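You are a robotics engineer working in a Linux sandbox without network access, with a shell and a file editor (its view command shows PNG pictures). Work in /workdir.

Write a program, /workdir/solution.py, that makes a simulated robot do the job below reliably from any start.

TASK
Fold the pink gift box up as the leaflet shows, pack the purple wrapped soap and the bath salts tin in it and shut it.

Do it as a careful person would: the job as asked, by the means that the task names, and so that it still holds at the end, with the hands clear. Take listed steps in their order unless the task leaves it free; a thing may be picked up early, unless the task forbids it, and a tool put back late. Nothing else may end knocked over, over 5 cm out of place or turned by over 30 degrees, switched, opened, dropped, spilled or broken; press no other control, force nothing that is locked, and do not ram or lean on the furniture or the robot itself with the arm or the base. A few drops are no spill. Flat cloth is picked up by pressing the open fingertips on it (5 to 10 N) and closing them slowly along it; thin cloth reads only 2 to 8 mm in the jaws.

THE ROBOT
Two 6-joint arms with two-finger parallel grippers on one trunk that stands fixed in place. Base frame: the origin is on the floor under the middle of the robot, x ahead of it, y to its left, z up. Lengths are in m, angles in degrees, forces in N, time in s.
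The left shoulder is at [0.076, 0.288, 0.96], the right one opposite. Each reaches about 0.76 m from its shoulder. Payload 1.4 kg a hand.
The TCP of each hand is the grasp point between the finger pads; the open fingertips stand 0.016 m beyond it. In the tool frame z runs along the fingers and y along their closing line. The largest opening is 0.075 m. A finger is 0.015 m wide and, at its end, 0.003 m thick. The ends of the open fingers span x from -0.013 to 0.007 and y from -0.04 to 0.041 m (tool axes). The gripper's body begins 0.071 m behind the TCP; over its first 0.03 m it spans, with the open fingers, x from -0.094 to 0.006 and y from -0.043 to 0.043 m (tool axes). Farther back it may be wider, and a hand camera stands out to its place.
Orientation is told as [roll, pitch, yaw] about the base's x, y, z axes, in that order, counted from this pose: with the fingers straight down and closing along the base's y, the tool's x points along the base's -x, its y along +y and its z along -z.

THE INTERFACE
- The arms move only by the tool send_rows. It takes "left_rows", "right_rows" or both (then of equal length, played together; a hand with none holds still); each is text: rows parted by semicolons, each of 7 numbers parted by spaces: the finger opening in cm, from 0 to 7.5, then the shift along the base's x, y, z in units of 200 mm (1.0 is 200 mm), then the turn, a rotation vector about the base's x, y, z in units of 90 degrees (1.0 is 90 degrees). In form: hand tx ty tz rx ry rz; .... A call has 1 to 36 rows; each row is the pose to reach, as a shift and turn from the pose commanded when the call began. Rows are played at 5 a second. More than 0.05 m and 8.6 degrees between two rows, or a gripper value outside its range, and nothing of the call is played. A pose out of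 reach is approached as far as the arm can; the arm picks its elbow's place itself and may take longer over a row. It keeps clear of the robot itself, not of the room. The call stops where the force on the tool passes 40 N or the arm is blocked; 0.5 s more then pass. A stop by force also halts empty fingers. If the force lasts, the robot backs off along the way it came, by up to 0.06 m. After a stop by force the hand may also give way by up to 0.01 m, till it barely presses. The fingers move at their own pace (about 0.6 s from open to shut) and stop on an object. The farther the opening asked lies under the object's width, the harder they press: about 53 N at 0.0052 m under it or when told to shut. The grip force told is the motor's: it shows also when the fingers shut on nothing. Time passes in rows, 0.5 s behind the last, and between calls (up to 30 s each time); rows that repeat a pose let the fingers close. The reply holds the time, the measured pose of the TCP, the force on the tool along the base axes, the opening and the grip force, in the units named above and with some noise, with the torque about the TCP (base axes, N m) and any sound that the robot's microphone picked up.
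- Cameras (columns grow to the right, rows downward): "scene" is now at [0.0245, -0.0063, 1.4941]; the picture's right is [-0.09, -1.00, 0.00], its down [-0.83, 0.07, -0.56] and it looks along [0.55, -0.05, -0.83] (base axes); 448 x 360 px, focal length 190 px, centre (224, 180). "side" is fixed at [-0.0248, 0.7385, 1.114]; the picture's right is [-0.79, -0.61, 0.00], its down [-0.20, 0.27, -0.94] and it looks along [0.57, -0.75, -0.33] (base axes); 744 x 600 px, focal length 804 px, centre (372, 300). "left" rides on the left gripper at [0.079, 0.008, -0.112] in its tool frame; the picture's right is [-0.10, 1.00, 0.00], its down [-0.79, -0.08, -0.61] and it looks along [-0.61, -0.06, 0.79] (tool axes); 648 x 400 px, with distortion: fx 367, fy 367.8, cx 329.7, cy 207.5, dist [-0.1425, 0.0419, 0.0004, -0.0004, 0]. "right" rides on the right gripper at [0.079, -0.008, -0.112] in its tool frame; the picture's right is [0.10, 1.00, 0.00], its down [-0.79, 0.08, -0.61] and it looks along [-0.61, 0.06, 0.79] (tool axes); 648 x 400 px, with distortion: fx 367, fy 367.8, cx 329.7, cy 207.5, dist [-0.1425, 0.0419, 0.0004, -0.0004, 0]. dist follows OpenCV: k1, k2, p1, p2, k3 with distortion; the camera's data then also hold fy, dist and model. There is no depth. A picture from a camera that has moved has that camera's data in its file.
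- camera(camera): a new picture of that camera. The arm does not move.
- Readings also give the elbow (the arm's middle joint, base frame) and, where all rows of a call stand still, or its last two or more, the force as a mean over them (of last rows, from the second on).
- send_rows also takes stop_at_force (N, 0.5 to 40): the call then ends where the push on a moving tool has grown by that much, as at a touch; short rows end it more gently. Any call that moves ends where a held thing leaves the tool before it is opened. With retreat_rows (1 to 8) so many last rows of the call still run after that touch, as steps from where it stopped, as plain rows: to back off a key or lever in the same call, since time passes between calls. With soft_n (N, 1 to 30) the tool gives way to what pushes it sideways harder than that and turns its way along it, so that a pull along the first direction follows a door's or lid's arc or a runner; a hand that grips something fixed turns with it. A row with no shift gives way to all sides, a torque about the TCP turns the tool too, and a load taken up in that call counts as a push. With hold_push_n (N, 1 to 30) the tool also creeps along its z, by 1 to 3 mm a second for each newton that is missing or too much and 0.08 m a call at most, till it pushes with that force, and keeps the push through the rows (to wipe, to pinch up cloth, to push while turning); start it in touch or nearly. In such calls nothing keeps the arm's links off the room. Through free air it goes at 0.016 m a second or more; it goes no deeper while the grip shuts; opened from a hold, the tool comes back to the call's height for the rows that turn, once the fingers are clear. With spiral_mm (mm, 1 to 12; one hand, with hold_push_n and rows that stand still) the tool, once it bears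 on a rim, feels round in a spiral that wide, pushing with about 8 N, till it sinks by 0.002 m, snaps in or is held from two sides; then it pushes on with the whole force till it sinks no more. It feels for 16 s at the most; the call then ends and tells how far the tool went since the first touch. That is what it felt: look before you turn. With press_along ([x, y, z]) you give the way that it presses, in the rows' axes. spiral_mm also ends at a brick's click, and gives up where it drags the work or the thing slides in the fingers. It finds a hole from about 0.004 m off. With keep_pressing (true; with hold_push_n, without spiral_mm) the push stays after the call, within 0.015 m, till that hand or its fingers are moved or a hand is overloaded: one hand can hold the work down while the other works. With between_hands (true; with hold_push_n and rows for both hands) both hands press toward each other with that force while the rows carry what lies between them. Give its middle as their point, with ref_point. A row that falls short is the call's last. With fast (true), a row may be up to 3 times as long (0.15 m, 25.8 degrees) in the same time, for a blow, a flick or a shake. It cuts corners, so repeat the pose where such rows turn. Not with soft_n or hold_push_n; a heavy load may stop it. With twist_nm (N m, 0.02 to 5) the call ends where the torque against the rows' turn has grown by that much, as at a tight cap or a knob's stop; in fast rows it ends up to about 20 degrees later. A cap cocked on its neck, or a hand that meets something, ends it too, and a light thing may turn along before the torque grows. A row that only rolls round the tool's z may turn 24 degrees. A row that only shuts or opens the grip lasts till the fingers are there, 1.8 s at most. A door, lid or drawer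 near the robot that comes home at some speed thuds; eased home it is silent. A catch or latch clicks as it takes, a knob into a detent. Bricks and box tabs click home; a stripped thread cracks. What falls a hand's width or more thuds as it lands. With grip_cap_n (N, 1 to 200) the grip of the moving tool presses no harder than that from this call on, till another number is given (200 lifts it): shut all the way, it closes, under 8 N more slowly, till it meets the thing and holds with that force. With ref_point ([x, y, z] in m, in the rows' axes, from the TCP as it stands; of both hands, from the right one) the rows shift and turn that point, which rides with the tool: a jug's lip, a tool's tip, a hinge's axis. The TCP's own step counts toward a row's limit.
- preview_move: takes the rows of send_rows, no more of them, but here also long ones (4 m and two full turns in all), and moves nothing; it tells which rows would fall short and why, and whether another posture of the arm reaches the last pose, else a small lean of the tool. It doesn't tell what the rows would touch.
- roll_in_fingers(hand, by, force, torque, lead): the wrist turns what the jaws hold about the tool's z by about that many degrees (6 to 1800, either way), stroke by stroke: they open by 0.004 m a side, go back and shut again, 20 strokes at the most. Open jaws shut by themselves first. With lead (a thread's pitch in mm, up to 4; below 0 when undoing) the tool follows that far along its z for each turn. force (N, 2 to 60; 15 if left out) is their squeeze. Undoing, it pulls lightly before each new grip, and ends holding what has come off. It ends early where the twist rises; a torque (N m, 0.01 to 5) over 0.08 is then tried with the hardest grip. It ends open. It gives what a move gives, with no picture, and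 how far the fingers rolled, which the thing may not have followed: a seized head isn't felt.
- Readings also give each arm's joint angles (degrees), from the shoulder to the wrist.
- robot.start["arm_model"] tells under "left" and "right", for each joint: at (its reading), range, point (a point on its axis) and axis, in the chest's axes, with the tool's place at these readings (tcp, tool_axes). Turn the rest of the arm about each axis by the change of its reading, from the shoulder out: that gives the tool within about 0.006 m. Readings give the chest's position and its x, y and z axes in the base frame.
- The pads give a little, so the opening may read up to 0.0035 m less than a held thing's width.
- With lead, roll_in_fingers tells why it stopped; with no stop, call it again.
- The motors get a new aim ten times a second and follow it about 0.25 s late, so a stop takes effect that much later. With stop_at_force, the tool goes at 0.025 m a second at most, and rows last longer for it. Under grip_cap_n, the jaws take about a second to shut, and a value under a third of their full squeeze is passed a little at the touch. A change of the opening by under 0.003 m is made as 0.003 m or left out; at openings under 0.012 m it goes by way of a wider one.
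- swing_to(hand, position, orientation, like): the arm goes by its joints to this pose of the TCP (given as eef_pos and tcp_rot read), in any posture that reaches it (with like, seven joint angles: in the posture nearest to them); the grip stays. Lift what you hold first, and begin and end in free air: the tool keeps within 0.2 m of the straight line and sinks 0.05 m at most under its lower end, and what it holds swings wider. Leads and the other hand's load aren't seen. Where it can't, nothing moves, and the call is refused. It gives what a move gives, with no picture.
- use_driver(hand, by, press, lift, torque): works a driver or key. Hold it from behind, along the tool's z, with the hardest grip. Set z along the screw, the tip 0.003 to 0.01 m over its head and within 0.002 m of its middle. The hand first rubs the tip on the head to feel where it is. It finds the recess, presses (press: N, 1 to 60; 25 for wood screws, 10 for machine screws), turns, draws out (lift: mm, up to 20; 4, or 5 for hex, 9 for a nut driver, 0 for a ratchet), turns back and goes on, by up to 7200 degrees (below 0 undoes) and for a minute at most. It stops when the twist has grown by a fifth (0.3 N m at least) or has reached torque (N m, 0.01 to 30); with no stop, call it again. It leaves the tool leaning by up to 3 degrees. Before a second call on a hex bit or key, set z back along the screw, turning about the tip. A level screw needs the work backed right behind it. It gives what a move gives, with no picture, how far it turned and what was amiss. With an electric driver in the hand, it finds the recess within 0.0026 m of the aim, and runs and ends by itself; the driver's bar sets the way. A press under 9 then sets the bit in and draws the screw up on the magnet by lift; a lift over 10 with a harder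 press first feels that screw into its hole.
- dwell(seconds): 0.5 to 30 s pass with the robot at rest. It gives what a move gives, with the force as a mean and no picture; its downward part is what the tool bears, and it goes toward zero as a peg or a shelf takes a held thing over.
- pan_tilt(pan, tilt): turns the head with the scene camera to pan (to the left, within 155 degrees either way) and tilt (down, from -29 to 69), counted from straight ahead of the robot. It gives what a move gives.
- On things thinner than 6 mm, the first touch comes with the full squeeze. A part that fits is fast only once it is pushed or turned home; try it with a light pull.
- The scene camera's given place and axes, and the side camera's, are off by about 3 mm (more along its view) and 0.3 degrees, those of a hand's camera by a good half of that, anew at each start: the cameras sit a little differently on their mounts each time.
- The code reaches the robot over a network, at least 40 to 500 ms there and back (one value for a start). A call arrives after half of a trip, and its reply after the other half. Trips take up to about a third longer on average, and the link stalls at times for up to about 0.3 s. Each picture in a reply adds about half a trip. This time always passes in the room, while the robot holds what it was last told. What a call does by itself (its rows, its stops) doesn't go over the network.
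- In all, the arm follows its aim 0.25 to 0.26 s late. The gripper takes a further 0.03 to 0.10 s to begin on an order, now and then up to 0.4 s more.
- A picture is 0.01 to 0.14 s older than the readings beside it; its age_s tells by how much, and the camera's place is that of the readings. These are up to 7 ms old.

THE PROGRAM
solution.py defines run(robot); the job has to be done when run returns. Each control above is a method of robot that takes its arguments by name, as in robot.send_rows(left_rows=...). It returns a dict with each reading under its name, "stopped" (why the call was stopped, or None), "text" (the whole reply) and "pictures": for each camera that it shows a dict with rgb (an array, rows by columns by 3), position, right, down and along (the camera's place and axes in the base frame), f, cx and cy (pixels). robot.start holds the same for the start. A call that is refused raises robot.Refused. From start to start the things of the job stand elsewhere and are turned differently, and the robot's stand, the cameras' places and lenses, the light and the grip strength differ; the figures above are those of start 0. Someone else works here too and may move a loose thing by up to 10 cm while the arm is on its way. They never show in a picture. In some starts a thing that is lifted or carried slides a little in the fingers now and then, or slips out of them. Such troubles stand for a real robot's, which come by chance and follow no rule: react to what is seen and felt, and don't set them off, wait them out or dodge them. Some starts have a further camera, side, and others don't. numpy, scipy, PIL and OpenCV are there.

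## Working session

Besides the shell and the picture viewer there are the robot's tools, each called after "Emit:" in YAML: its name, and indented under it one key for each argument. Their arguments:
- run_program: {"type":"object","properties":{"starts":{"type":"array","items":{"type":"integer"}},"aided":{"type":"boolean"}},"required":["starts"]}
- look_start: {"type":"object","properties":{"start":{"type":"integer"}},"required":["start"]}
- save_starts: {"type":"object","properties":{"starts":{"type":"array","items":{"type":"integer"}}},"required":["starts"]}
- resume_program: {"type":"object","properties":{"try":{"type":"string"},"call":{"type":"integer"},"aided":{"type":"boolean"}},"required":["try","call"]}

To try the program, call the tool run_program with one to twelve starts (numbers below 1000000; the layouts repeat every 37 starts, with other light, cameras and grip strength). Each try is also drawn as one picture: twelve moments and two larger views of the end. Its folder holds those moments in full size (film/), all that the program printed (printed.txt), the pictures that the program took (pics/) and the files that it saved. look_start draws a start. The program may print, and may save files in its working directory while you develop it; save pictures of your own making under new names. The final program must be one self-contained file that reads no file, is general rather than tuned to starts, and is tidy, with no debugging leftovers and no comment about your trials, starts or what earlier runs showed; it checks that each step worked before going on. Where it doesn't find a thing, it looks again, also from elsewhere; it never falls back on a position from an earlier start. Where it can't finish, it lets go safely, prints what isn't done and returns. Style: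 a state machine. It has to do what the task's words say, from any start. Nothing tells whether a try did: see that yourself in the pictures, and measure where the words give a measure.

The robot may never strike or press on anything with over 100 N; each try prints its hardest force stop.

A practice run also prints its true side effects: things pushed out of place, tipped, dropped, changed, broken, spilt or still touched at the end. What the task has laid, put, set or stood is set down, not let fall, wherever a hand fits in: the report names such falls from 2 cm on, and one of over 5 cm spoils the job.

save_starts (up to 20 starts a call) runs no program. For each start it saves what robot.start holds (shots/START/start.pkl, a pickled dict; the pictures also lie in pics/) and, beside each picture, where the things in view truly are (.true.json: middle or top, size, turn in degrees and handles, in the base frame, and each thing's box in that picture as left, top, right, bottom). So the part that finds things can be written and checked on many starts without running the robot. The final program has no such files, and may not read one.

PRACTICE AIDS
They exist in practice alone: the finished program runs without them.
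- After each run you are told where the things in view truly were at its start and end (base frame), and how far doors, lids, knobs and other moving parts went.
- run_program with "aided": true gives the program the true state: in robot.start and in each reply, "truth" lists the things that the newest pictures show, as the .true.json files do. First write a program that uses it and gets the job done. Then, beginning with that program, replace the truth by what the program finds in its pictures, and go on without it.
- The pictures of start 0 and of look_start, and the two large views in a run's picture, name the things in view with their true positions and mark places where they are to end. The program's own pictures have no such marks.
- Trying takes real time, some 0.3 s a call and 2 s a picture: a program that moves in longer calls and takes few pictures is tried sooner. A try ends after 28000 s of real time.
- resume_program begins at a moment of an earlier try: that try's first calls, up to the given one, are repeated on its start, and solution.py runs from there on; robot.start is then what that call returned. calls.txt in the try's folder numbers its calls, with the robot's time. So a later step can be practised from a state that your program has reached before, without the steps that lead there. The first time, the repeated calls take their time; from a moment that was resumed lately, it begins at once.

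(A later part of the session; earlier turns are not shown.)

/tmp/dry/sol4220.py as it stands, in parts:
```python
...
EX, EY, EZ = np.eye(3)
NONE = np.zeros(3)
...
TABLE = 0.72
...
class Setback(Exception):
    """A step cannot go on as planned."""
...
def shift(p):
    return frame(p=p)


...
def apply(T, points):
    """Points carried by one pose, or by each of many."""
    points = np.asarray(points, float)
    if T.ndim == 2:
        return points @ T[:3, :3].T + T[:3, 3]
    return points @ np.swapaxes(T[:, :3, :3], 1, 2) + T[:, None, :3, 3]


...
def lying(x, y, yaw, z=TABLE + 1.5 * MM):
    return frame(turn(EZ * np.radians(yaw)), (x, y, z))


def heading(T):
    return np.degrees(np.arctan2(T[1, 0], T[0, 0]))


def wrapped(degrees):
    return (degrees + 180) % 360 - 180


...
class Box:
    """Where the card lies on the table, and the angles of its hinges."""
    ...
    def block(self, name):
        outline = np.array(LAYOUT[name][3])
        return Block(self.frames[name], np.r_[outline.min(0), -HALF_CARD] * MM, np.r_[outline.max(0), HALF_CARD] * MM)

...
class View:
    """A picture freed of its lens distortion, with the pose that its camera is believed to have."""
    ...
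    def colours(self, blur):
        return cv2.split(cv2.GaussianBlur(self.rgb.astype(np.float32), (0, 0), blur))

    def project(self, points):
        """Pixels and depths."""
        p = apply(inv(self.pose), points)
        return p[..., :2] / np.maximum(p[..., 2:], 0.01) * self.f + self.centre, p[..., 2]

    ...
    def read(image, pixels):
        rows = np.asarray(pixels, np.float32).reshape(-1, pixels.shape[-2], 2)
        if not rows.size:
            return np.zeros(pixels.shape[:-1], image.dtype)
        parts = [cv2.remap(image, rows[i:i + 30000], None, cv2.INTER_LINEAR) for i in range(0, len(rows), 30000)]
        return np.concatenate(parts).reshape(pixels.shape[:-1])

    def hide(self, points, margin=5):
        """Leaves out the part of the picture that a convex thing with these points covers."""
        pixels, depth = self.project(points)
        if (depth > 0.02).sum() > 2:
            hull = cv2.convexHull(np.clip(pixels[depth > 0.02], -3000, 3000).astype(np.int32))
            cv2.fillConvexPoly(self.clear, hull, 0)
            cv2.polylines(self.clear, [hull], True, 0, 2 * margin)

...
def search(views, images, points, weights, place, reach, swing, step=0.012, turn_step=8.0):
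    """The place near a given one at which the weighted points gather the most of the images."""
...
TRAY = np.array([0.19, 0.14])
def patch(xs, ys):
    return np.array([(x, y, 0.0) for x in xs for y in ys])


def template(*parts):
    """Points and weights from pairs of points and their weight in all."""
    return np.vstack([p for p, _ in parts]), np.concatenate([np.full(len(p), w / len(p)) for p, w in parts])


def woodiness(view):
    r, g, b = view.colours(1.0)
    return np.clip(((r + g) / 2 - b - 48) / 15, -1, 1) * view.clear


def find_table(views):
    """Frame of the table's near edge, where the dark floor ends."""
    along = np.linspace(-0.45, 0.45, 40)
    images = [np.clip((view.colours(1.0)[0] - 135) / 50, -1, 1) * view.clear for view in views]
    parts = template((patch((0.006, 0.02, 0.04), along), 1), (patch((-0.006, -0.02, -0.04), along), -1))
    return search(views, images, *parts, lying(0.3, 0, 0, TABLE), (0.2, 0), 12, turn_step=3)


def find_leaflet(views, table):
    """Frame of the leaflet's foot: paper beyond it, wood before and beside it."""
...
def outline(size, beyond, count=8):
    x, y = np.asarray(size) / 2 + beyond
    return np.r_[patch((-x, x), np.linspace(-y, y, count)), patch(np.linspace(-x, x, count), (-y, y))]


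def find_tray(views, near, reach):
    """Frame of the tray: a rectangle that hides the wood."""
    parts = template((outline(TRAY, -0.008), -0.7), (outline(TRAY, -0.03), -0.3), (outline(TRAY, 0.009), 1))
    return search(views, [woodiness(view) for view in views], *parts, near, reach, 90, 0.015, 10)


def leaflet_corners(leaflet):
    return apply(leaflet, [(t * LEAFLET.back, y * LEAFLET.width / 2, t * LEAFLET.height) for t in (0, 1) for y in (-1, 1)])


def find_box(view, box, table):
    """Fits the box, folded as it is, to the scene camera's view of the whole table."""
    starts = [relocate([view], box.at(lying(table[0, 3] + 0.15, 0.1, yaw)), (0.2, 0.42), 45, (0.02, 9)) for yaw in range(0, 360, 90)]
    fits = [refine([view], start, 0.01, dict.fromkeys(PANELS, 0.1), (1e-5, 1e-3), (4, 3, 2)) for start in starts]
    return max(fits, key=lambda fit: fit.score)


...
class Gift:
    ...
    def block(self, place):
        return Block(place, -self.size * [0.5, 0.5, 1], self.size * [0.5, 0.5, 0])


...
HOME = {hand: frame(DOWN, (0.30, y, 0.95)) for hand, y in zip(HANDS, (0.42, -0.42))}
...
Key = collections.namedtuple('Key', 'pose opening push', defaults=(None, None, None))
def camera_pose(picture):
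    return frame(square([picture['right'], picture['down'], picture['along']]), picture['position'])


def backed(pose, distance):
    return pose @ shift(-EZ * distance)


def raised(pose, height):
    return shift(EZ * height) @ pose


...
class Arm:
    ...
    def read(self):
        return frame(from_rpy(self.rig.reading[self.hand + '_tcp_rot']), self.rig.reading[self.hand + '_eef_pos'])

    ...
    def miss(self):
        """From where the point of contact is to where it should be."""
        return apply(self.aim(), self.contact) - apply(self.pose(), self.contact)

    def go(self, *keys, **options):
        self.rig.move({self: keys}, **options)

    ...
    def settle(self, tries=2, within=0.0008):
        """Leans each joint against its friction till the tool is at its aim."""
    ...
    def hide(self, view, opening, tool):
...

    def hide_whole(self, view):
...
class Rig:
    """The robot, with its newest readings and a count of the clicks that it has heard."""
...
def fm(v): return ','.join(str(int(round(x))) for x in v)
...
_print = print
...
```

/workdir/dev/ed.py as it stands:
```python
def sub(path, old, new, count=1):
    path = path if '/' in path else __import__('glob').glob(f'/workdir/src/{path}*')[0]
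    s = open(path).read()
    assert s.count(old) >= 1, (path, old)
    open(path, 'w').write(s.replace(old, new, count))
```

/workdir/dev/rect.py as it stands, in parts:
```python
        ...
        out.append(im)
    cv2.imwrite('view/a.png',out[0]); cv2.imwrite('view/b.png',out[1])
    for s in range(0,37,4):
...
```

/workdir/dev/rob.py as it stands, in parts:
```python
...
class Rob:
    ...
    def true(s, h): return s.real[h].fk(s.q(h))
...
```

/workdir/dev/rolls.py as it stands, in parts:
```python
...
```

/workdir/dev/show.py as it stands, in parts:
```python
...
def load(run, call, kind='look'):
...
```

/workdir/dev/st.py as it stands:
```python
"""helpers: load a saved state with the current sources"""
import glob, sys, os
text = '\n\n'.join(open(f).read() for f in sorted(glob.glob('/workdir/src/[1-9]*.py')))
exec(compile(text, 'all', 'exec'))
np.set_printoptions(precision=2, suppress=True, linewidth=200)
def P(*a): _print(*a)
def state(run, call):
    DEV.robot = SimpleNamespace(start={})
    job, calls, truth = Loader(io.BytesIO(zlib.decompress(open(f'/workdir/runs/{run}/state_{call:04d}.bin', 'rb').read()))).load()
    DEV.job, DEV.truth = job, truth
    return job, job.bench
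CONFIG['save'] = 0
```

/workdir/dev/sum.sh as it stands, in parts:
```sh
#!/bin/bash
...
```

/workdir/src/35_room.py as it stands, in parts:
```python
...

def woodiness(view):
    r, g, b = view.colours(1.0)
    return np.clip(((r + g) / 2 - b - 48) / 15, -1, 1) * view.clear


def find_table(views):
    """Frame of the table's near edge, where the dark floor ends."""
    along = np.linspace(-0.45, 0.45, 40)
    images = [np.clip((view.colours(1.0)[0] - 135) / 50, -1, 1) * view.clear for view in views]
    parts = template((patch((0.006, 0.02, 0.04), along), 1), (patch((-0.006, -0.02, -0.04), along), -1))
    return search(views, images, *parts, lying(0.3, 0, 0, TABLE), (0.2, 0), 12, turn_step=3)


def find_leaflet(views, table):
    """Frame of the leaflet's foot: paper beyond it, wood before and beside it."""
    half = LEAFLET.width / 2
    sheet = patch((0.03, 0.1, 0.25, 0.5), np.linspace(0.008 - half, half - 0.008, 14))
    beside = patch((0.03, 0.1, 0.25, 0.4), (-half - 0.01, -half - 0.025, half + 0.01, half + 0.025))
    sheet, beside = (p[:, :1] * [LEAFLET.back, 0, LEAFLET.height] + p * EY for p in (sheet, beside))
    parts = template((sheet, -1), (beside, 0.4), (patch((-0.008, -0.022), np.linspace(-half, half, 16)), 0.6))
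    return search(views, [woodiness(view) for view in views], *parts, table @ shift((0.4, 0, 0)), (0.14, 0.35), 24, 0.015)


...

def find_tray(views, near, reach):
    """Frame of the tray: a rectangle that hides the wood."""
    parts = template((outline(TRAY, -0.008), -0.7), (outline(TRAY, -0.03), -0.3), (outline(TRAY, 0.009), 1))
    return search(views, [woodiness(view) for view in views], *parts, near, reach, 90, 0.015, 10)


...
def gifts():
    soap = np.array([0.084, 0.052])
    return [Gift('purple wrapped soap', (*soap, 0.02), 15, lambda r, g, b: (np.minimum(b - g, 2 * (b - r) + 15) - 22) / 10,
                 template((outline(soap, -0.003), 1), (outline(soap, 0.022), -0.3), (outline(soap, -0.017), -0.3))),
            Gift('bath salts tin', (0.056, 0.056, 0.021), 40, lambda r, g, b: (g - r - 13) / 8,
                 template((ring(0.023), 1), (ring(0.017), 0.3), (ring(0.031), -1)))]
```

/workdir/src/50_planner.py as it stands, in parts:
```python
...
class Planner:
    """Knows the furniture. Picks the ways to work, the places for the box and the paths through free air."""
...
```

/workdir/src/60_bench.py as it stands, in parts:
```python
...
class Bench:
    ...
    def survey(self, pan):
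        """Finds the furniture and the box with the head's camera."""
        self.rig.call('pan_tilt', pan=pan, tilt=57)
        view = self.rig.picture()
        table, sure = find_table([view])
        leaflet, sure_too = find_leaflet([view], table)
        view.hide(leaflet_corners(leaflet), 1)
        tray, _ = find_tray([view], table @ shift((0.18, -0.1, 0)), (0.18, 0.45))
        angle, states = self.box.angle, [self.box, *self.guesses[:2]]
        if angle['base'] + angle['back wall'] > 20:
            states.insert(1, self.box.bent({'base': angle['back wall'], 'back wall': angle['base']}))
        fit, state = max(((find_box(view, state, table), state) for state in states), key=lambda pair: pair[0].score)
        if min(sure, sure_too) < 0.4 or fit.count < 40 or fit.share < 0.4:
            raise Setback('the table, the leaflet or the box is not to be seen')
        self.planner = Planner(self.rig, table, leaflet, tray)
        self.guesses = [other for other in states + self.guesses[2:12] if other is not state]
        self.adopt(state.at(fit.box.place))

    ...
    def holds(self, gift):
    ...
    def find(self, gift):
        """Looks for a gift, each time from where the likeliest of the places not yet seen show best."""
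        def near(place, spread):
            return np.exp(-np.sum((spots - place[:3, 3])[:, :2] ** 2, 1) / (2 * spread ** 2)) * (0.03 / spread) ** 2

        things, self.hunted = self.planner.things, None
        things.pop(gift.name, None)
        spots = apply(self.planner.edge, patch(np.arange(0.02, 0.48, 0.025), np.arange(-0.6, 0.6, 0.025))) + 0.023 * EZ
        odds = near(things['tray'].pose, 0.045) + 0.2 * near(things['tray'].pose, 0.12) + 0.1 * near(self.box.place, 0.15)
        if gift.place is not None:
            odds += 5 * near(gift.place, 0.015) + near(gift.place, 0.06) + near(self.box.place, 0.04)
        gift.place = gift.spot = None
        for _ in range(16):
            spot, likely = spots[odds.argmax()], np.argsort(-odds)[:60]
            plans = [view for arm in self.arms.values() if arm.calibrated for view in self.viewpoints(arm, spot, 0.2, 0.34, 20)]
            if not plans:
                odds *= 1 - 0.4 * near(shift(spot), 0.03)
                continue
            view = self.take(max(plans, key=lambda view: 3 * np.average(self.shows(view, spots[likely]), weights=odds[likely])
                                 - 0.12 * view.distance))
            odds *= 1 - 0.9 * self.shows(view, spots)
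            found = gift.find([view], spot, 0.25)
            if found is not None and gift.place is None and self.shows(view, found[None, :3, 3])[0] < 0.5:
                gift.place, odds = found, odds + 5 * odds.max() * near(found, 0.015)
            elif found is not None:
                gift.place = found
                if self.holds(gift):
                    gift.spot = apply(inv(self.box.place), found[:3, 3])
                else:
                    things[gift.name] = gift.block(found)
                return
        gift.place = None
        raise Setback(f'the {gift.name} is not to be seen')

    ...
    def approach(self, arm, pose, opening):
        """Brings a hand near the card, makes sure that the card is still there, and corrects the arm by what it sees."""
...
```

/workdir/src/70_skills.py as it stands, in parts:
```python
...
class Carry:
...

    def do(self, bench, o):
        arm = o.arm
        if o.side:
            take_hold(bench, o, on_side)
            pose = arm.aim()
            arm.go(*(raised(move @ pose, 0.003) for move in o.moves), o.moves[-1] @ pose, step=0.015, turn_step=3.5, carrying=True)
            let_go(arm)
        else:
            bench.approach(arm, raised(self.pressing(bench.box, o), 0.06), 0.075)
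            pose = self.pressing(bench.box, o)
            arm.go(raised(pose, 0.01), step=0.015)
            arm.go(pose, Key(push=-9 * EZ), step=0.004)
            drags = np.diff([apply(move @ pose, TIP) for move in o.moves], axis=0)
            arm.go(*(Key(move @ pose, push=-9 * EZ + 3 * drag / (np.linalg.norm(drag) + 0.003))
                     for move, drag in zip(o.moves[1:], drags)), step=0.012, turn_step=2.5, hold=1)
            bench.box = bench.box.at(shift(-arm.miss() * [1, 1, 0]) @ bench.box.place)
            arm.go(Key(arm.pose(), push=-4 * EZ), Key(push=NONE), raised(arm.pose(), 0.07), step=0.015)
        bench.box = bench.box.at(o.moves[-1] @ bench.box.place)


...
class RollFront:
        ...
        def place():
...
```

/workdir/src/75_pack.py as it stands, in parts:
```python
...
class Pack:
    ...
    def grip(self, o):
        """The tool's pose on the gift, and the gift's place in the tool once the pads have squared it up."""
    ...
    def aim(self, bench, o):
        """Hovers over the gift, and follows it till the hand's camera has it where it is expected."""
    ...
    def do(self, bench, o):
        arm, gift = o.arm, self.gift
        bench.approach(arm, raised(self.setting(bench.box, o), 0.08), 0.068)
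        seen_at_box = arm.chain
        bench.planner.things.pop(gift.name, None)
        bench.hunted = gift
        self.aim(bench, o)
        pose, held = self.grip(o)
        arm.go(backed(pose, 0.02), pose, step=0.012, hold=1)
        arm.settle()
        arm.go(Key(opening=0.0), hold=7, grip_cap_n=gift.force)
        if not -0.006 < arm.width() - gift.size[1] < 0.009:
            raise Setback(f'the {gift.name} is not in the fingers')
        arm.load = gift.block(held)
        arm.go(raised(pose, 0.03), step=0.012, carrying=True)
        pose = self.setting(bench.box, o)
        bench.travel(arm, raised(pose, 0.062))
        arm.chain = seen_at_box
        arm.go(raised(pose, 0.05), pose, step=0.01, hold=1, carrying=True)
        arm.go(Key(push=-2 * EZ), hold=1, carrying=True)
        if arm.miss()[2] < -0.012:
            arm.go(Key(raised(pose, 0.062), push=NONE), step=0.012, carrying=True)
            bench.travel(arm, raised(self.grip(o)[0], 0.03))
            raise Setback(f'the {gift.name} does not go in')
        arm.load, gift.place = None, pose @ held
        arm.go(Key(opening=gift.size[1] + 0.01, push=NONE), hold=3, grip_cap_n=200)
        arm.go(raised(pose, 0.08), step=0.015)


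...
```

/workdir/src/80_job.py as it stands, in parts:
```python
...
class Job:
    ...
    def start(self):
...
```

```bash
cd /workdir; cat > dev/v5.py <<'E'
exec(open('/workdir/dev/st.py').read())
import json
def scene(k):
    st = pickle.load(open(f'/workdir/shots/{k}/start.pkl', 'rb')); p = st['pictures']['scene']
    T = {t['name']: t for f in glob.glob(f'/workdir/shots/{k}/pics/*.true.json') for t in json.load(open(f))['things']}
    rig = Rig(SimpleNamespace(start=st)); v = View(p, camera_pose(p))
    for a in rig.arms.values(): a.hide_whole(v)
    return v, T
def run_scene(r):
    k = int(r.split('start')[1]) % 37
    f = sorted(glob.glob(f'{r}/pics/*_scene.png'))[1]; p = json.load(open(f[:-3] + 'json')); p['rgb'] = cv2.imread(f)[..., ::-1].copy()
    st = dict(pickle.load(open(f'/workdir/shots/{k}/start.pkl', 'rb')))
    rig = Rig(SimpleNamespace(start=st)); v = View(p, camera_pose(p))
    for h, a in rig.arms.items():
        st[h + '_eef_pos'], st[h + '_tcp_rot'] = HOME[h][:3, 3], [0, 0, 0]; a.hide_whole(v)
    return v, scene(k)[1]
E
python3 - <<'E'
exec(open('/workdir/dev/v5.py').read())
ims=[]
for k in range(37):
    v,T=scene(k); c=(np.array(T['bath salts tin']['centre'])+T['purple wrapped soap']['centre'])/2
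    p=v.project(c[None])[0][0].astype(int); im=cv2.resize(v.rgb[p[1]-32:p[1]+32,p[0]-40:p[0]+40,::-1],None,fx=2,fy=2); cv2.putText(im,str(k),(2,14),0,0.5,(0,0,255),1); ims.append(im)
ims+=[ims[0]*0]*3
cv2.imwrite('view/a.png',np.vstack([np.hstack(ims[i:i+8]) for i in range(0,40,8)]))
E
```

```text
(no output)
```

View /workdir/view/a.png

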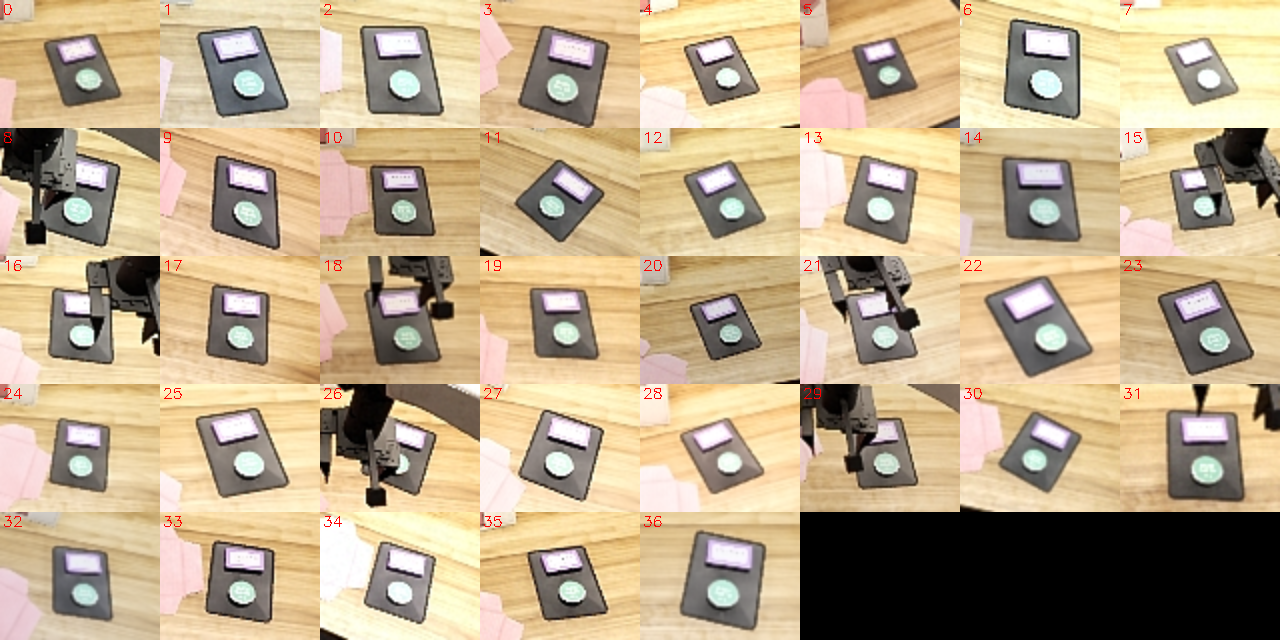

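Emit:
save_starts:
  starts: [3700,3701,3702,3703,3704,3705,3706,3707,3708,3709,3710,3711,3712,3713,3714,3715,3716,3717,3718,3719]

```text
shots/3700: start.pkl, pics/000_scene.true.json, pics/000_right.true.json, pics/000_left.true.json, pics/000_side.true.json
shots/3701: start.pkl, pics/000_scene.true.json, pics/000_right.true.json, pics/000_left.true.json, pics/000_side.true.json
shots/3702: start.pkl, pics/000_scene.true.json, pics/000_right.true.json, pics/000_left.true.json, pics/000_side.true.json
shots/3703: start.pkl, pics/000_scene.true.json, pics/000_right.true.json, pics/000_left.true.json, pics/000_side.true.json
shots/3704: start.pkl, pics/000_scene.true.json, pics/000_right.true.json, pics/000_left.true.json, pics/000_side.true.json
shots/3705: start.pkl, pics/000_scene.true.json, pics/000_right.true.json, pics/000_left.true.json, pics/000_side.true.json
shots/3706: start.pkl, pics/000_scene.true.json, pics/000_right.true.json, pics/000_left.true.json, pics/000_side.true.json
shots/3707: start.pkl, pics/000_scene.true.json, pics/000_right.true.json, pics/000_left.true.json, pics/000_side.true.json
shots/3708: start.pkl, pics/000_scene.true.json, pics/000_right.true.json, pics/000_left.true.json, pics/000_side.true.json
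shots/3709: start.pkl, pics/000_scene.true.json, pics/000_right.true.json, pics/000_left.true.json, pics/000_side.true.json
shots/3710: start.pkl, pics/000_scene.true.json, pics/000_right.true.json, pics/000_left.true.json, pics/000_side.true.json
shots/3711: start.pkl, pics/000_scene.true.json, pics/000_right.true.json, pics/000_left.true.json, pics/000_side.true.json
shots/3712: start.pkl, pics/000_scene.true.json, pics/000_right.true.json, pics/000_left.true.json, pics/000_side.true.json
shots/3713: start.pkl, pics/000_scene.true.json, pics/000_right.true.json, pics/000_left.true.json, pics/000_side.true.json
shots/3714: start.pkl, pics/000_scene.true.json, pics/000_right.true.json, pics/000_left.true.json, pics/000_side.true.json
shots/3715: start.pkl, pics/000_scene.true.json, pics/000_right.true.json, pics/000_left.true.json, pics/000_side.true.json
shots/3716: start.pkl, pics/000_scene.true.json, pics/000_right.true.json, pics/000_left.true.json, pics/000_side.true.json
shots/3717: start.pkl, pics/000_scene.true.json, pics/000_right.true.json, pics/000_left.true.json, pics/000_side.true.json
shots/3718: start.pkl, pics/000_scene.true.json, pics/000_right.true.json, pics/000_left.true.json, pics/000_side.true.json
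shots/3719: start.pkl, pics/000_scene.true.json, pics/000_right.true.json, pics/000_left.true.json, pics/000_side.true.json
```

Emit:
save_starts:
  starts: [3720,3721,3722,3723,3724,3725,3726,3727,3728,3729,3730,3731,3732,3733,3734,3735,3736]

```text
shots/3720: start.pkl, pics/000_scene.true.json, pics/000_right.true.json, pics/000_left.true.json, pics/000_side.true.json
shots/3721: start.pkl, pics/000_scene.true.json, pics/000_right.true.json, pics/000_left.true.json, pics/000_side.true.json
shots/3722: start.pkl, pics/000_scene.true.json, pics/000_right.true.json, pics/000_left.true.json, pics/000_side.true.json
shots/3723: start.pkl, pics/000_scene.true.json, pics/000_right.true.json, pics/000_left.true.json, pics/000_side.true.json
shots/3724: start.pkl, pics/000_scene.true.json, pics/000_right.true.json, pics/000_left.true.json, pics/000_side.true.json
shots/3725: start.pkl, pics/000_scene.true.json, pics/000_right.true.json, pics/000_left.true.json, pics/000_side.true.json
shots/3726: start.pkl, pics/000_scene.true.json, pics/000_right.true.json, pics/000_left.true.json, pics/000_side.true.json
shots/3727: start.pkl, pics/000_scene.true.json, pics/000_right.true.json, pics/000_left.true.json, pics/000_side.true.json
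shots/3728: start.pkl, pics/000_scene.true.json, pics/000_right.true.json, pics/000_left.true.json, pics/000_side.true.json
shots/3729: start.pkl, pics/000_scene.true.json, pics/000_right.true.json, pics/000_left.true.json, pics/000_side.true.json
shots/3730: start.pkl, pics/000_scene.true.json, pics/000_right.true.json, pics/000_left.true.json, pics/000_side.true.json
shots/3731: start.pkl, pics/000_scene.true.json, pics/000_right.true.json, pics/000_left.true.json, pics/000_side.true.json
shots/3732: start.pkl, pics/000_scene.true.json, pics/000_right.true.json, pics/000_left.true.json, pics/000_side.true.json
shots/3733: start.pkl, pics/000_scene.true.json, pics/000_right.true.json, pics/000_left.true.json, pics/000_side.true.json
shots/3734: start.pkl, pics/000_scene.true.json, pics/000_right.true.json, pics/000_left.true.json, pics/000_side.true.json
shots/3735: start.pkl, pics/000_scene.true.json, pics/000_right.true.json, pics/000_left.true.json, pics/000_side.true.json
shots/3736: start.pkl, pics/000_scene.true.json, pics/000_right.true.json, pics/000_left.true.json, pics/000_side.true.json
```

```bash
cd /workdir; python3 - <<'E'
exec(open('/workdir/dev/ed.py').read())
sub('35', '''def find_tray(views, near, reach):
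    """Frame of the tray: a rectangle that hides the wood."""
    parts = template((outline(TRAY, -0.008), -0.7), (outline(TRAY, -0.03), -0.3), (outline(TRAY, 0.009), 1))
    return search(views, [woodiness(view) for view in views], *parts, near, reach, 90, 0.015, 10)
''', '''def find_tray(view, table):
    """Frame of the tray: a dark rectangle on the bright table."""
    red = view.colours(1.0)[0]
    bright = np.median(view.read(red, view.project(apply(table, patch(np.linspace(0.03, 0.3, 8), np.linspace(-0.4, 0.4, 20))))[0]))
    parts = template((outline(TRAY, -0.008), -1), (outline(TRAY, 0.009), 1))
    image = np.clip((red / bright - 0.72) / 0.12, -1, 1) * view.clear
    return search([view], [image], *parts, table @ shift((0.2, -0.05, 0)), (0.16, 0.45), 90, 0.015, 10)
''')
sub('60', "tray, _ = find_tray([view], table @ shift((0.18, -0.1, 0)), (0.18, 0.45))", "tray, sure_of_tray = find_tray(view, table)")
E
cat > dev/v6.py <<'E'
exec(open('/workdir/dev/v5.py').read())
def test(tag, v, T):
    table, s1 = find_table([v]); leaf, s2 = find_leaflet([v], table); v.hide(leaflet_corners(leaf), 1)
    tray, s3 = find_tray(v, table); c = (np.array(T['bath salts tin']['centre']) + T['purple wrapped soap']['centre']) / 2
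    fit = find_box(v, Box(np.eye(4)), table); t = T['pink gift box']
    f = lambda M: f'{M[0, 3]*1000:.0f},{M[1, 3]*1000:.0f},{heading(M):.0f}'
    _print(tag, f'table {f(table)} {s1:.2f} | leaf {f(leaf)} {s2:.2f} | tray', fm((tray[:2, 3] - c[:2]) * 1000), round((heading(tray) - T['bath salts tin']['yaw']) % 180 - 90), f'{s3:.2f} | box',
          fm((fit.box.place[:2, 3] - t['centre'][:2]) * 1000), round(wrapped(heading(fit.box.place) - t['yaw'])), fit.count, f'{fit.share:.2f}', flush=True)
for k in map(int, sys.argv[1:]):
    for j in (k, 3700 + k): test(j, *scene(j))
    for r in sorted(glob.glob(f'/workdir/runs/09[678]_start{k}'))[-1:]: test('  r', *run_scene(r))
E
export OMP_NUM_THREADS=1 OPENBLAS_NUM_THREADS=1; (python3 dev/v6.py $(seq 0 18) > /tmp/a.txt 2>&1 &  python3 dev/v6.py $(seq 19 36) > /tmp/b.txt 2>&1; wait); cat /tmp/a.txt /tmp/b.txt
```

```text
0 table 308,-12,0 0.90 | leaf 675,50,1 0.36 | tray 4,1 -1 0.96 | box -4,1 1 200 0.95
3700 table 308,-4,0 0.93 | leaf 671,58,1 0.84 | tray 3,7 0 0.93 | box 0,8 1 290 0.99
  r table 308,9,0 0.96 | leaf 671,52,2 0.86 | tray 4,1 -1 0.97 | box -3,0 1 293 0.99
1 table 260,16,0 0.96 | leaf 618,106,-3 0.47 | tray 5,-2 0 0.99 | box -2,2 1 215 0.98
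3701 table 260,13,0 0.97 | leaf 630,116,-2 0.83 | tray 6,5 2 0.98 | box 3,8 0 250 0.98
  r table 261,16,0 0.97 | leaf 620,112,-3 0.61 | tray 5,-1 -1 0.99 | box 0,3 1 282 0.99
2 table 260,3,0 0.98 | leaf 617,158,-5 0.58 | tray 5,-1 0 1.00 | box 2,1 0 179 0.93
3702 table 257,12,0 1.00 | leaf 619,160,-6 0.96 | tray 2,3 0 1.00 | box -2,4 0 263 0.99
3 table 252,15,0 0.92 | leaf 635,135,-6 0.47 | tray -3,-8 -1 1.00 | box -10,-7 0 195 0.97
3703 table 261,-5,0 0.90 | leaf 651,170,-6 0.66 | tray 5,-6 0 1.00 | box 0,-3 1 241 0.98
  r table 252,-8,0 0.91 | leaf 639,167,-6 0.88 | tray -5,-9 2 0.99 | box -10,-6 0 254 0.98
4 table 359,1,0 0.68 | leaf 757,-7,8 0.62 | tray 5,-1 1 0.93 | box -4,6 1 119 0.59
3704 table 368,-12,1 0.64 | leaf 771,14,10 0.66 | tray 18,-8 0 0.94 | box 8,-4 1 193 0.95
5 table 316,12,-1 0.97 | leaf 714,1,-13 0.79 | tray 8,-7 1 0.89 | box 6,-5 -1 213 0.98
3705 table 307,16,0 0.97 | leaf 700,14,-13 0.79 | tray 5,1 1 0.95 | box -1,5 0 269 0.99
  r table 315,16,-1 0.95 | leaf 716,5,-14 0.78 | tray 6,-4 2 0.90 | box 5,-4 -1 259 0.98
6 table 212,-11,0 0.75 | leaf 599,120,-11 0.49 | tray 7,-7 1 0.99 | box 3,1 0 207 0.94
3706 table 213,-16,0 0.76 | leaf 602,126,-16 0.33 | tray 0,0 -2 0.52 | box -1,3 0 208 0.95
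7 table 353,-16,0 0.65 | leaf 745,101,5 0.58 | tray -1,1 0 0.70 | box 2,-5 2 156 0.75
3707 table 353,-15,0 0.77 | leaf 750,106,4 0.68 | tray -3,2 -1 0.95 | box -5,0 0 184 0.99
  r table 352,-8,0 0.66 | leaf 742,101,4 0.91 | tray -3,1 0 0.72 | box -4,5 0 158 0.67
8 table 211,15,0 0.76 | leaf 566,152,-5 0.50 | tray 4,0 -1 0.50 | box -1,0 0 207 0.97
3708 table 212,16,0 0.80 | leaf 569,97,-4 0.34 | tray 7,-4 -1 0.46 | box 0,4 0 191 0.99
  r table 211,-5,0 0.81 | leaf 566,144,-4 0.95 | tray 6,0 0 1.00 | box 0,1 0 248 0.93
9 table 261,-4,-0 1.00 | leaf 615,120,-3 0.47 | tray 3,-9 -1 0.99 | box 1,-7 0 176 0.97
3709 table 272,1,-0 0.99 | leaf 625,104,-2 0.45 | tray 11,6 2 0.36 | box 12,1 0 207 0.96
10 table 260,-5,-0 0.98 | leaf 822,-58,12 0.31 | tray -1,3 -1 0.99 | box -4,2 0 199 0.99
3710 table 263,-16,0 0.86 | leaf 833,57,0 0.39 | tray 7,-1 -1 0.99 | box 4,2 0 187 0.83
11 table 300,-8,0 0.87 | leaf 672,148,0 0.61 | tray -5,-3 2 0.97 | box -11,-1 1 226 0.99
3711 table 303,-4,1 0.81 | leaf 678,153,2 0.50 | tray 0,5 2 0.98 | box -8,5 1 192 0.97
12 table 256,-11,0 0.95 | leaf 646,91,-8 0.56 | tray -1,-5 -1 0.97 | box -6,-3 0 247 1.00
3712 table 267,4,-0 0.99 | leaf 652,125,-8 0.49 | tray 8,4 0 0.99 | box 6,4 0 246 1.00
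  r table 256,-4,0 0.99 | leaf 648,121,-6 0.89 | tray -1,-5 0 0.99 | box -5,-4 0 267 0.99
13 table 261,3,-0 0.95 | leaf 645,180,2 0.49 | tray 7,-5 1 0.97 | box 2,0 0 193 0.98
3713 table 259,7,0 0.97 | leaf 637,178,3 0.57 | tray 2,-7 0 1.00 | box -2,-3 0 212 0.99
  r table 261,4,0 0.95 | leaf 646,181,2 0.88 | tray 8,-6 0 0.96 | box 4,-1 0 263 0.99
14 table 359,-1,-0 0.80 | leaf 724,78,-13 0.92 | tray 4,-2 0 0.97 | box -1,5 0 251 0.93
3714 table 356,-16,0 0.78 | leaf 714,69,-11 0.49 | tray 3,-2 1 0.91 | box -2,2 1 225 0.99
15 table 309,11,0 0.84 | leaf 674,57,3 0.83 | tray -1,3 -2 0.50 | box 0,3 -1 268 0.97
3715 table 311,7,0 0.84 | leaf 666,55,3 0.70 | tray 0,-3 -1 0.67 | box -2,-2 -1 273 0.98
  r table 307,11,0 0.84 | leaf 672,59,3 0.83 | tray 2,1 1 0.95 | box -1,2 0 276 0.99
16 table 357,0,0 0.73 | leaf 719,108,1 0.61 | tray 4,1 1 0.64 | box -3,3 0 201 0.91
3716 table 356,1,-0 0.76 | leaf 708,114,1 0.93 | tray 0,2 0 0.97 | box -6,5 -1 273 0.97
17 table 211,-13,-0 0.83 | leaf 606,64,11 0.58 | tray 5,3 0 0.99 | box 0,6 0 195 0.98
3717 table 216,9,0 0.80 | leaf 581,223,11 0.33 | tray 7,-9 -1 0.63 | box 3,-3 0 209 0.98
  r table 212,-1,0 0.90 | leaf 600,102,10 0.86 | tray 5,2 0 0.98 | box 0,6 1 243 0.99
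18 table 212,8,0 0.86 | leaf 574,58,4 0.49 | tray -1,0 4 0.49 | box -1,0 1 210 1.00
3718 table 213,0,-0 0.87 | leaf 567,48,6 0.61 | tray 5,-2 -1 1.00 | box 2,-2 0 214 0.99
19 table 364,9,0 0.81 | leaf 767,83,5 0.85 | tray 13,-2 -1 0.92 | box 2,6 1 211 0.86
3719 table 364,-15,0 0.78 | leaf 762,48,7 0.68 | tray 11,0 0 0.96 | box 2,4 1 213 0.96
20 table 409,-15,-0 0.72 | leaf 798,165,-7 0.83 | tray 2,-5 2 0.92 | box -4,-6 -1 276 0.98
3720 table 413,3,0 0.73 | leaf 808,178,-8 0.85 | tray 9,1 1 0.92 | box -2,0 -1 245 0.87
  r table 408,-13,-0 0.72 | leaf 798,164,-7 0.83 | tray 2,-6 1 0.93 | box -4,-6 -1 271 0.98
21 table 213,16,0 0.84 | leaf 603,63,-6 0.61 | tray 2,4 0 0.39 | box 2,6 0 275 0.98
3721 table 208,-9,0 0.72 | leaf 591,39,0 0.39 | tray -4,-2 0 0.79 | box -3,-1 0 230 0.97
  r table 213,-3,0 0.83 | leaf 602,56,-4 0.72 | tray 5,2 1 0.97 | box 2,7 1 268 0.96
22 table 257,15,0 1.00 | leaf 649,43,-5 0.80 | tray 4,7 1 1.00 | box -2,11 1 263 0.96
3722 table 256,-12,0 1.00 | leaf 646,43,-5 0.74 | tray -1,10 -1 0.99 | box -7,10 0 266 0.98
  r table 256,11,0 1.00 | leaf 644,40,-5 0.79 | tray 3,5 0 1.00 | box -4,10 1 258 0.97
23 table 260,9,-1 0.88 | leaf 617,203,-4 0.76 | tray -1,-7 0 1.00 | box -1,-9 -1 185 1.00
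3723 table 264,1,-0 0.98 | leaf 621,206,-4 0.83 | tray 7,-5 -1 0.99 | box 4,-6 0 179 0.99
24 table 207,-12,0 0.84 | leaf 575,180,-7 0.51 | tray -1,2 0 0.96 | box -5,5 1 211 0.98
3724 table 215,-4,0 0.85 | leaf 585,179,-6 0.48 | tray 8,-2 0 0.99 | box 4,-2 1 220 0.97
  r table 207,3,0 0.86 | leaf 575,181,-6 0.82 | tray -1,3 0 0.97 | box -4,5 1 275 0.98
25 table 312,9,0 0.79 | leaf 700,29,4 0.49 | tray 9,-3 1 0.97 | box 6,0 0 180 0.95
3725 table 309,12,0 0.81 | leaf 694,58,5 0.83 | tray 5,-2 1 0.99 | box -5,-3 0 287 0.98
26 table 308,-1,0 0.76 | leaf 733,-23,33 0.32 | tray -15,37 -89 0.36 | box -2,-1 0 155 0.95
3726 table 315,-4,0 0.81 | leaf 703,66,4 0.88 | tray 12,-2 1 0.97 | box 5,1 0 283 0.97
  r table 309,-5,0 0.81 | leaf 694,68,4 0.85 | tray 3,-2 1 0.96 | box -1,0 0 280 0.98
27 table 356,12,0 0.73 | leaf 753,220,-18 0.60 | tray 6,-3 0 0.97 | box 1,-1 0 186 0.95
3727 table 360,4,2 0.67 | leaf 766,221,-18 0.59 | tray 16,0 1 0.94 | box 7,2 0 184 0.95
28 table 355,-3,-0 0.91 | leaf 725,55,-9 0.85 | tray 1,5 -1 0.80 | box 3,3 0 232 0.87
3728 table 360,-1,0 0.91 | leaf 723,59,-9 0.91 | tray 5,7 -1 0.94 | box 6,6 0 210 0.97
  r table 353,-4,-0 0.89 | leaf 722,52,-9 0.84 | tray -2,3 -1 0.84 | box 0,2 0 217 0.81
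29 table 260,8,-0 0.86 | leaf 630,161,-10 0.40 | tray 1,-6 1 0.55 | box -9,20 0 94 0.53
3729 table 263,5,0 0.94 | leaf 619,104,-9 0.51 | tray 8,0 1 0.99 | box 3,3 0 205 0.98
30 table 312,12,0 0.97 | leaf 717,141,-10 0.39 | tray 10,1 0 0.95 | box 2,3 1 214 0.99
3730 table 313,-9,-0 0.95 | leaf 708,137,-7 0.65 | tray 9,-2 2 0.97 | box 3,2 0 212 0.98
31 table 209,7,0 0.86 | leaf 594,87,13 0.92 | tray -2,-4 3 0.72 | box -3,-4 -1 269 0.98
3731 table 217,1,0 0.91 | leaf 601,88,13 0.40 | tray 8,-6 -1 0.74 | box 6,0 0 212 1.00
32 table 256,9,0 0.65 | leaf 601,39,-5 0.36 | tray -1,-2 2 0.93 | box -8,0 0 211 0.98
3732 table 259,-12,0 0.71 | leaf 605,36,-3 0.43 | tray -3,0 3 0.50 | box -5,-3 0 210 0.97
33 table 361,-8,0 0.97 | leaf 763,104,2 0.48 | tray 8,-2 0 0.98 | box 1,0 1 222 0.99
3733 table 363,16,0 0.96 | leaf 753,99,4 0.85 | tray 8,0 1 0.96 | box 7,0 0 258 0.98
  r table 361,5,0 0.99 | leaf 758,100,4 0.91 | tray 7,-4 1 0.96 | box 2,0 0 261 0.99
34 table 311,16,0 0.89 | leaf 684,163,11 0.85 | tray 6,1 2 0.95 | box 4,0 -1 248 0.93
3734 table 309,16,0 0.97 | leaf 678,164,12 0.62 | tray 2,8 0 1.00 | box 1,7 0 196 0.98
  r table 311,16,0 0.91 | leaf 686,166,10 0.90 | tray 6,-1 0 0.94 | box 5,-1 -1 247 0.93
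35 table 359,16,-0 0.97 | leaf 744,-33,5 0.86 | tray 0,-9 0 0.98 | box 1,-7 0 274 0.96
3735 table 359,0,-0 0.96 | leaf 744,-27,4 0.85 | tray 0,-3 0 0.90 | box 0,-2 0 278 0.98
36 table 263,-13,0 0.97 | leaf 648,100,-8 0.54 | tray 9,-6 0 0.99 | box 2,-4 0 232 0.98
3736 table 257,-3,0 0.99 | leaf 649,111,-7 0.78 | tray 2,-2 1 0.98 | box -4,-2 0 266 0.99
```

```bash
cd /workdir; for r in runs/09[678]_*; do grep -h "WORK pack\|WORK draw\|FOUND.*soap\|PRINT Setback: the \(purple\|bath\)" $r/out.txt | grep -v "to be seen\|packed" | sed 's/ c[0-9]*\]/]/; s/== WORK//; s/the purple wrapped//; s/purple wrapped//; s/the bath salts//; s/hand=.*//; s/FOUND.*true//; s/^[^ ]* [^ ]*//' | tr '\n' ';' | cut -c1-330; echo " <$r"; done 2>/dev/null | sed 's/runs.//; s/  */ /g'; sed -n 1,128p src/15_arm.py | grep -n -A22 "def yields"; grep -n "^LAG\|^MOST_LEAD\|^STIFF\|^TIP" src/*.py
```

```text
 <096_start13
 <096_start15
 [('436,-250,734', -92.0)]; pack soap right roll=0 lean=0 cant=-6 cost=1.24 ; PRINT Setback: soap does not go in; [('434,-254,734', -89.0)]; pack soap right roll=0 lean=0 cant=-6 cost=0.94 ; PRINT Setback: soap does not go in;
 <096_start21
 [('495,-287,734', -71.0)]; pack soap right roll=0 lean=0 cant=-6 cost=1.05 ; pack tin right roll=340 lean=-12 cant=0 cost=0.11 ; pack tin right roll=20 lean=-12 cant=0 cost=0.11 ;
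 <096_start22
 <096_start26
 [('606,-244,734', -78.0)]; pack soap right roll=180 lean=0 cant=-12 cost=1.02 ; pack tin right roll=320 lean=-12 cant=0 cost=0.12 ;
 <096_start28
 [('502,-154,734', -99.0)]; pack soap right roll=0 lean=0 cant=6 cost=1.07 ; pack tin left roll=320 lean=-25 cant=0 cost=0.20 ;
 <096_start3
 <096_start8
 [('556,-250,734', -80.0)]; pack soap right roll=0 lean=0 cant=6 cost=1.54 ; pack tin right roll=20 lean=-12 cant=0 cost=0.11 ;
 <097_start0
 [('507,-185,734', -73.0)]; pack soap right roll=180 lean=0 cant=6 cost=1.06 ; pack tin right roll=0 lean=0 cant=0 cost=0.09 ;
 <097_start12
 <097_start15
 [('457,-210,734', -83.0)]; pack soap right roll=180 lean=0 cant=6 cost=1.50 ; pack tin right roll=0 lean=-12 cant=0 cost=0.14 ;
 <097_start17
 [('643,-156,734', -78.0)]; pack tin right roll=20 lean=-25 cant=0 cost=0.27 ; draw soap nearer right roll=0 flip=1 lean=40 cost=0.28; [('577,-171,734', -77.0)];
 <097_start20
 [('544,-98,734', -82.0)]; pack soap right roll=180 lean=-12 cant=-12 cost=1.47 ; pack tin left roll=340 lean=-25 cant=0 cost=0.23 ;
 <097_start34
 <097_start5
 [('582,-192,734', -67.0)]; pack tin right roll=0 lean=0 cant=0 cost=0.13 ; pack soap right roll=180 lean=-12 cant=-12 cost=0.90 ;
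 <097_start7
 <098_start1
 [('555,-261,734', -93.0)]; pack soap right roll=180 lean=0 cant=-6 cost=1.04 ; pack tin right roll=20 lean=0 cant=0 cost=0.03 ;
 <098_start15
 [('643,-156,734', -78.0)]; pack tin right roll=20 lean=-25 cant=0 cost=0.23 ; draw soap nearer right roll=0 flip=1 lean=40 cost=0.29; [('578,-171,734', -77.0)]; pack soap right roll=0 lean=-12 cant=12 cost=1.03 ;
 <098_start20
 [('459,-161,734', -93.0)]; pack soap right roll=180 lean=0 cant=6 cost=1.18 ; pack tin left roll=240 lean=-25 cant=0 cost=0.18 ;
 <098_start24
 [('586,-211,734', -89.0)]; pack soap right roll=180 lean=0 cant=-12 cost=1.27 ; pack tin right roll=40 lean=-12 cant=0 cost=0.12 ;
 <098_start33
 [('544,-98,734', -82.0)]; pack soap right roll=0 lean=0 cant=6 cost=1.24 ; PRINT Setback: soap is not in the fingers; [('574,-91,734', -85.0)]; pack soap right roll=0 lean=0 cant=12 cost=0.70 ; PRINT Setback: soap is not in the fingers; [('601,-85,734', -86.0)]; pack soap right roll=0 lean=0 cant=12 cost=0.66 ; PRINT
 <098_start34
 [('562,-322,734', -93.0)]; pack soap right roll=180 lean=0 cant=-12 cost=1.33 ; pack tin right roll=40 lean=-12 cant=0 cost=0.14 ;
 <098_start5
 [('582,-192,734', -67.0)]; pack soap right roll=180 lean=0 cant=-12 cost=1.01 ; pack tin right roll=300 lean=-12 cant=0 cost=0.31 ;
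 <098_start7
73:    def yields(self, joints, force, contact):
74-        """For many postures, how far the joints and the TCP must be sent on to push with a point of the tool."""
75-        links = np.stack(self.links(joints), 1)
76-        axes = np.einsum('nkij,kj->nki', links[..., :3, :3], self.axis)
77-        points = np.einsum('nkij,kj->nki', links[..., :3, :3], self.point) + links[..., :3, 3]
78-        tool = links[:, -1] @ self.tool
79-        leads = np.cross(axes, apply(tool, [contact]) - points) @ force / STIFFNESS
80-        return leads, np.linalg.norm(np.einsum('nk,nki->ni', leads, np.cross(axes, tool[:, None, :3, 3] - points)), axis=1)
81-
82-    def wrist(self):
83-        return self.point[5] + self.axis[5] * ((self.point[4] - self.point[5]) @ self.axis[5])
84-
85-    def solve(self, poses):
86-        """Joint angles for many poses, and how far (m) each is out of reach."""
87-        def signed(a, b, axis):
88-            return np.arctan2(np.sum(np.cross(a, b) * axis, -1), np.sum(a * b, -1))
89-
90-        sign, (_, side0, _, _, fifth0, sixth0) = np.sign(self.axis[0, 2]), self.axis
91-        up = self.axis[0] * sign
92-        out0 = np.cross(side0, up)
93-        p = (np.r_[self.point[1:4], [self.wrist()]] - self.point[0]) @ (out0 + 1j * up)
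94-        M = np.asarray(poses) @ inv(self.tool)
95-        R = M[:, :3, :3]
src/15_arm.py:3:TIP = np.array([0, 0, 0.016])
src/15_arm.py:10:LAG = np.radians([0.25, 0.8, 0.5, 0.5, 0.45, 0.38])
src/15_arm.py:11:STIFFNESS = np.array([80, 80, 80, 10, 10, 10.0])
src/15_arm.py:13:MOST_LEAD = 0.08
```

```bash
cd /workdir; python3 - <<'E'
exec(open('/workdir/dev/ed.py').read())
sub('75', '''        pose, held = self.grip(o)
        arm.go(backed(pose, 0.02), pose, step=0.012, hold=1)
        arm.settle()
        arm.go(Key(opening=0.0), hold=7, grip_cap_n=gift.force)
''', '''        pose, held = self.grip(o)
        pose = self.touch_down(arm, pose)
        arm.go(Key(opening=gift.size[1] - 0.014), hold=7, grip_cap_n=gift.force)
''')
sub('75', '''    def do(self, bench, o):
        arm, gift = o.arm, self.gift
        bench.approach(''', '''    def touch_down(self, arm, pose):
        """Lowers the open hand round the gift till a fingertip meets what the gift lies on. Gives the pose just above that."""
        arm.go(backed(pose, 0.02), pose, step=0.012, hold=1)
        arm.settle()
        arm.go(Key(raised(pose, -0.012), push=-2 * EZ), step=0.004, hold=1)
        higher = -0.012 - arm.miss()[2]
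        if higher > 0.009:
            raise Setback(f'the fingers do not get round the {self.gift.name}')
        arm.go(Key(raised(pose, higher + 0.001), push=NONE))
        return arm.aim()

    def do(self, bench, o):
        arm, gift = o.arm, self.gift
        bench.approach(''')
sub('60', '''        things, self.hunted = self.planner.things, None
''', '''        things, self.hunted = self.planner.things, gift
''')
sub('60', '''+ 0.1 * near(self.box.place, 0.15)
''', '''+ 0.1 * near(self.box.place, 0.15) + 0.001
''')
sub('60', '''                gift.place = found
                if self.holds(gift):''', '''                gift.place, self.hunted = found, None
                if self.holds(gift):''')
sub('60', '''        if min(sure, sure_too) < 0.4 or fit.count < 40 or fit.share < 0.4:
            raise Setback('the table, the leaflet or the box is not to be seen')
        self.planner = Planner(self.rig, table, leaflet, tray)
''', '''        if min(sure_of_table, sure_of_leaflet, sure_of_tray) > 0.4:
            self.planner = Planner(self.rig, table, leaflet, tray)
            self.planner.things.update({gift.name: gift.block(gift.place) for gift in self.gifts if gift.place is not None and gift.spot is None})
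        if not self.planner or fit.count < 40 or fit.share < 0.4:
            raise Setback('the table, the leaflet, the tray or the box is not to be seen')
''')
sub('60', '''        table, sure = find_table([view])
        leaflet, sure_too = find_leaflet([view], table)
''', '''        table, sure_of_table = find_table(view)
        leaflet, sure_of_leaflet = find_leaflet(view, table)
''')
sub('35', '''def woodiness(view):
    r, g, b = view.colours(1.0)
    return np.clip(((r + g) / 2 - b - 48) / 15, -1, 1) * view.clear


def find_table(views):''', '''def find_table(view):''')
sub('35', '''    images = [np.clip((view.colours(1.0)[0] - 135) / 50, -1, 1) * view.clear for view in views]
''', '''    image = np.clip((view.colours(1.0)[0] - 135) / 50, -1, 1) * view.clear
''')
sub('35', "return search(views, images, *parts, lying(0.3, 0, 0, TABLE)", "return search([view], [image], *parts, lying(0.3, 0, 0, TABLE)")
sub('35', "def find_leaflet(views, table):", "def find_leaflet(view, table):")
sub('35', '''    return search(views, [woodiness(view) for view in views], *parts, table @ shift((0.4, 0, 0))''', '''    r, g, b = view.colours(1.0)
    wood = np.clip(((r + g) / 2 - b - 48) / 15, -1, 1) * view.clear
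    return search([view], [wood], *parts, table @ shift((0.4, 0, 0))''')
E
sed -i 's/find_table(\[v\])/find_table(v)/; s/find_leaflet(\[v\], table)/find_leaflet(v, table)/' dev/v6.py
export OMP_NUM_THREADS=1 OPENBLAS_NUM_THREADS=1; python3 dev/v6.py 1; python3 dev/rolls.py 098; grep -h "PRINT Setback" runs/098_start33/out.txt; dev/sum.sh 098_start33 | grep -B3 -A3 Setback
```

```text
1 table 260,16,0 0.96 | leaf 618,106,-3 0.47 | tray 5,-2 0 0.99 | box -2,2 1 215 0.98
3701 table 260,13,0 0.97 | leaf 630,116,-2 0.83 | tray 6,5 2 0.98 | box 3,8 0 250 0.98
  r table 261,16,0 0.97 | leaf 620,112,-3 0.61 | tray 5,-1 -1 0.99 | box 0,3 1 282 0.99
098_start1 274 yaw 35.0 right f=1 t=-30 y=-30 c=0.73 | left right side f=-1 t=20 y=20  | rs=74 ls=77 | 5,5,5,5,5 | fw=90 wt=70 iw=108 
098_start15 240 yaw -12.0 right f=1 t=0 y=0 c=0.03 | left left side f=1 t=-40 y=-20 c=0. | rs=80 ls=78 | 5,5,5,5,5 | fw=90 wt=81 iw=98 click
098_start20 228 yaw -46.0 right f=-1 t=15 y=30 c=0.51 | left left side f=-1 t=-0 y=-20 c | rs=82 ls=79 | 5,5,5,5,5 | fw=90 wt=82 iw=97 click
098_start24 256 yaw -14.0 right f=1 t=0 y=0 c=0.47 | left left side f=1 t=-40 y=-10 c=0. | rs=74 ls=79 | 5,5,5,5,5 | fw=90 wt=78 iw=101 
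098_start33 247 yaw -156.0 left f=-1 t=0 y=0 c=0 | right right side f=-1 t=40 y=20 c=0.22 | rs=79 ls=79 | 5,5,5,5,5 | fw=90 wt=80 iw=99 click
098_start34 264 yaw 12.0 right f=1 t=-30 y=-15 c=0.64 | left right side f=1 t=0 y=20 c= | rs=79 ls=78 | 5,5,5,5,5 | fw=90 wt=80 iw=99 click
098_start5 248 yaw -162.0 left f=-1 t=0 y=0 c=0 | right right side f=-1 t=40 y=20 c=0.23 | rs=78 ls=82 | 5,5,5,5,5 | fw=90 wt=81 iw=98 click
098_start7 261 yaw -149.0 left f=-1 t=0 y=0 c=0.03 | right right side f=-1 t=40 y=20 c=0 | rs=81 ls=73 | 5,5,5,5,5 | fw=90 wt=82 iw=98 click
[73 t242 c20] PRINT Setback: the box is not as it was
[49 t154]  right side left f1 t0 y=-36 d8 m28 c0.19 => rs=39
[60 t187]  right side left f-1 t0 y=-12 d0 m36 c0.18 => rs=80
[71 t237]  right side left f1 t0 y=-12 d0 m20 c0.11
[73 t242] PRINT Setback: the box is not as it was => 
[75 t250] == CARRY for left side left right side f1 t0 y=0 c0 -> 440,344,721 y-49.4 rs => 440,343,722 y-51.0
[89 t292]  left side left f-1 t0 y=12 d8 m28 c0.18 => ls=24
[100 t327]  left side left f-1 t0 y=12 d0 m44 c0.22 => 441,343,722 ls=51
```

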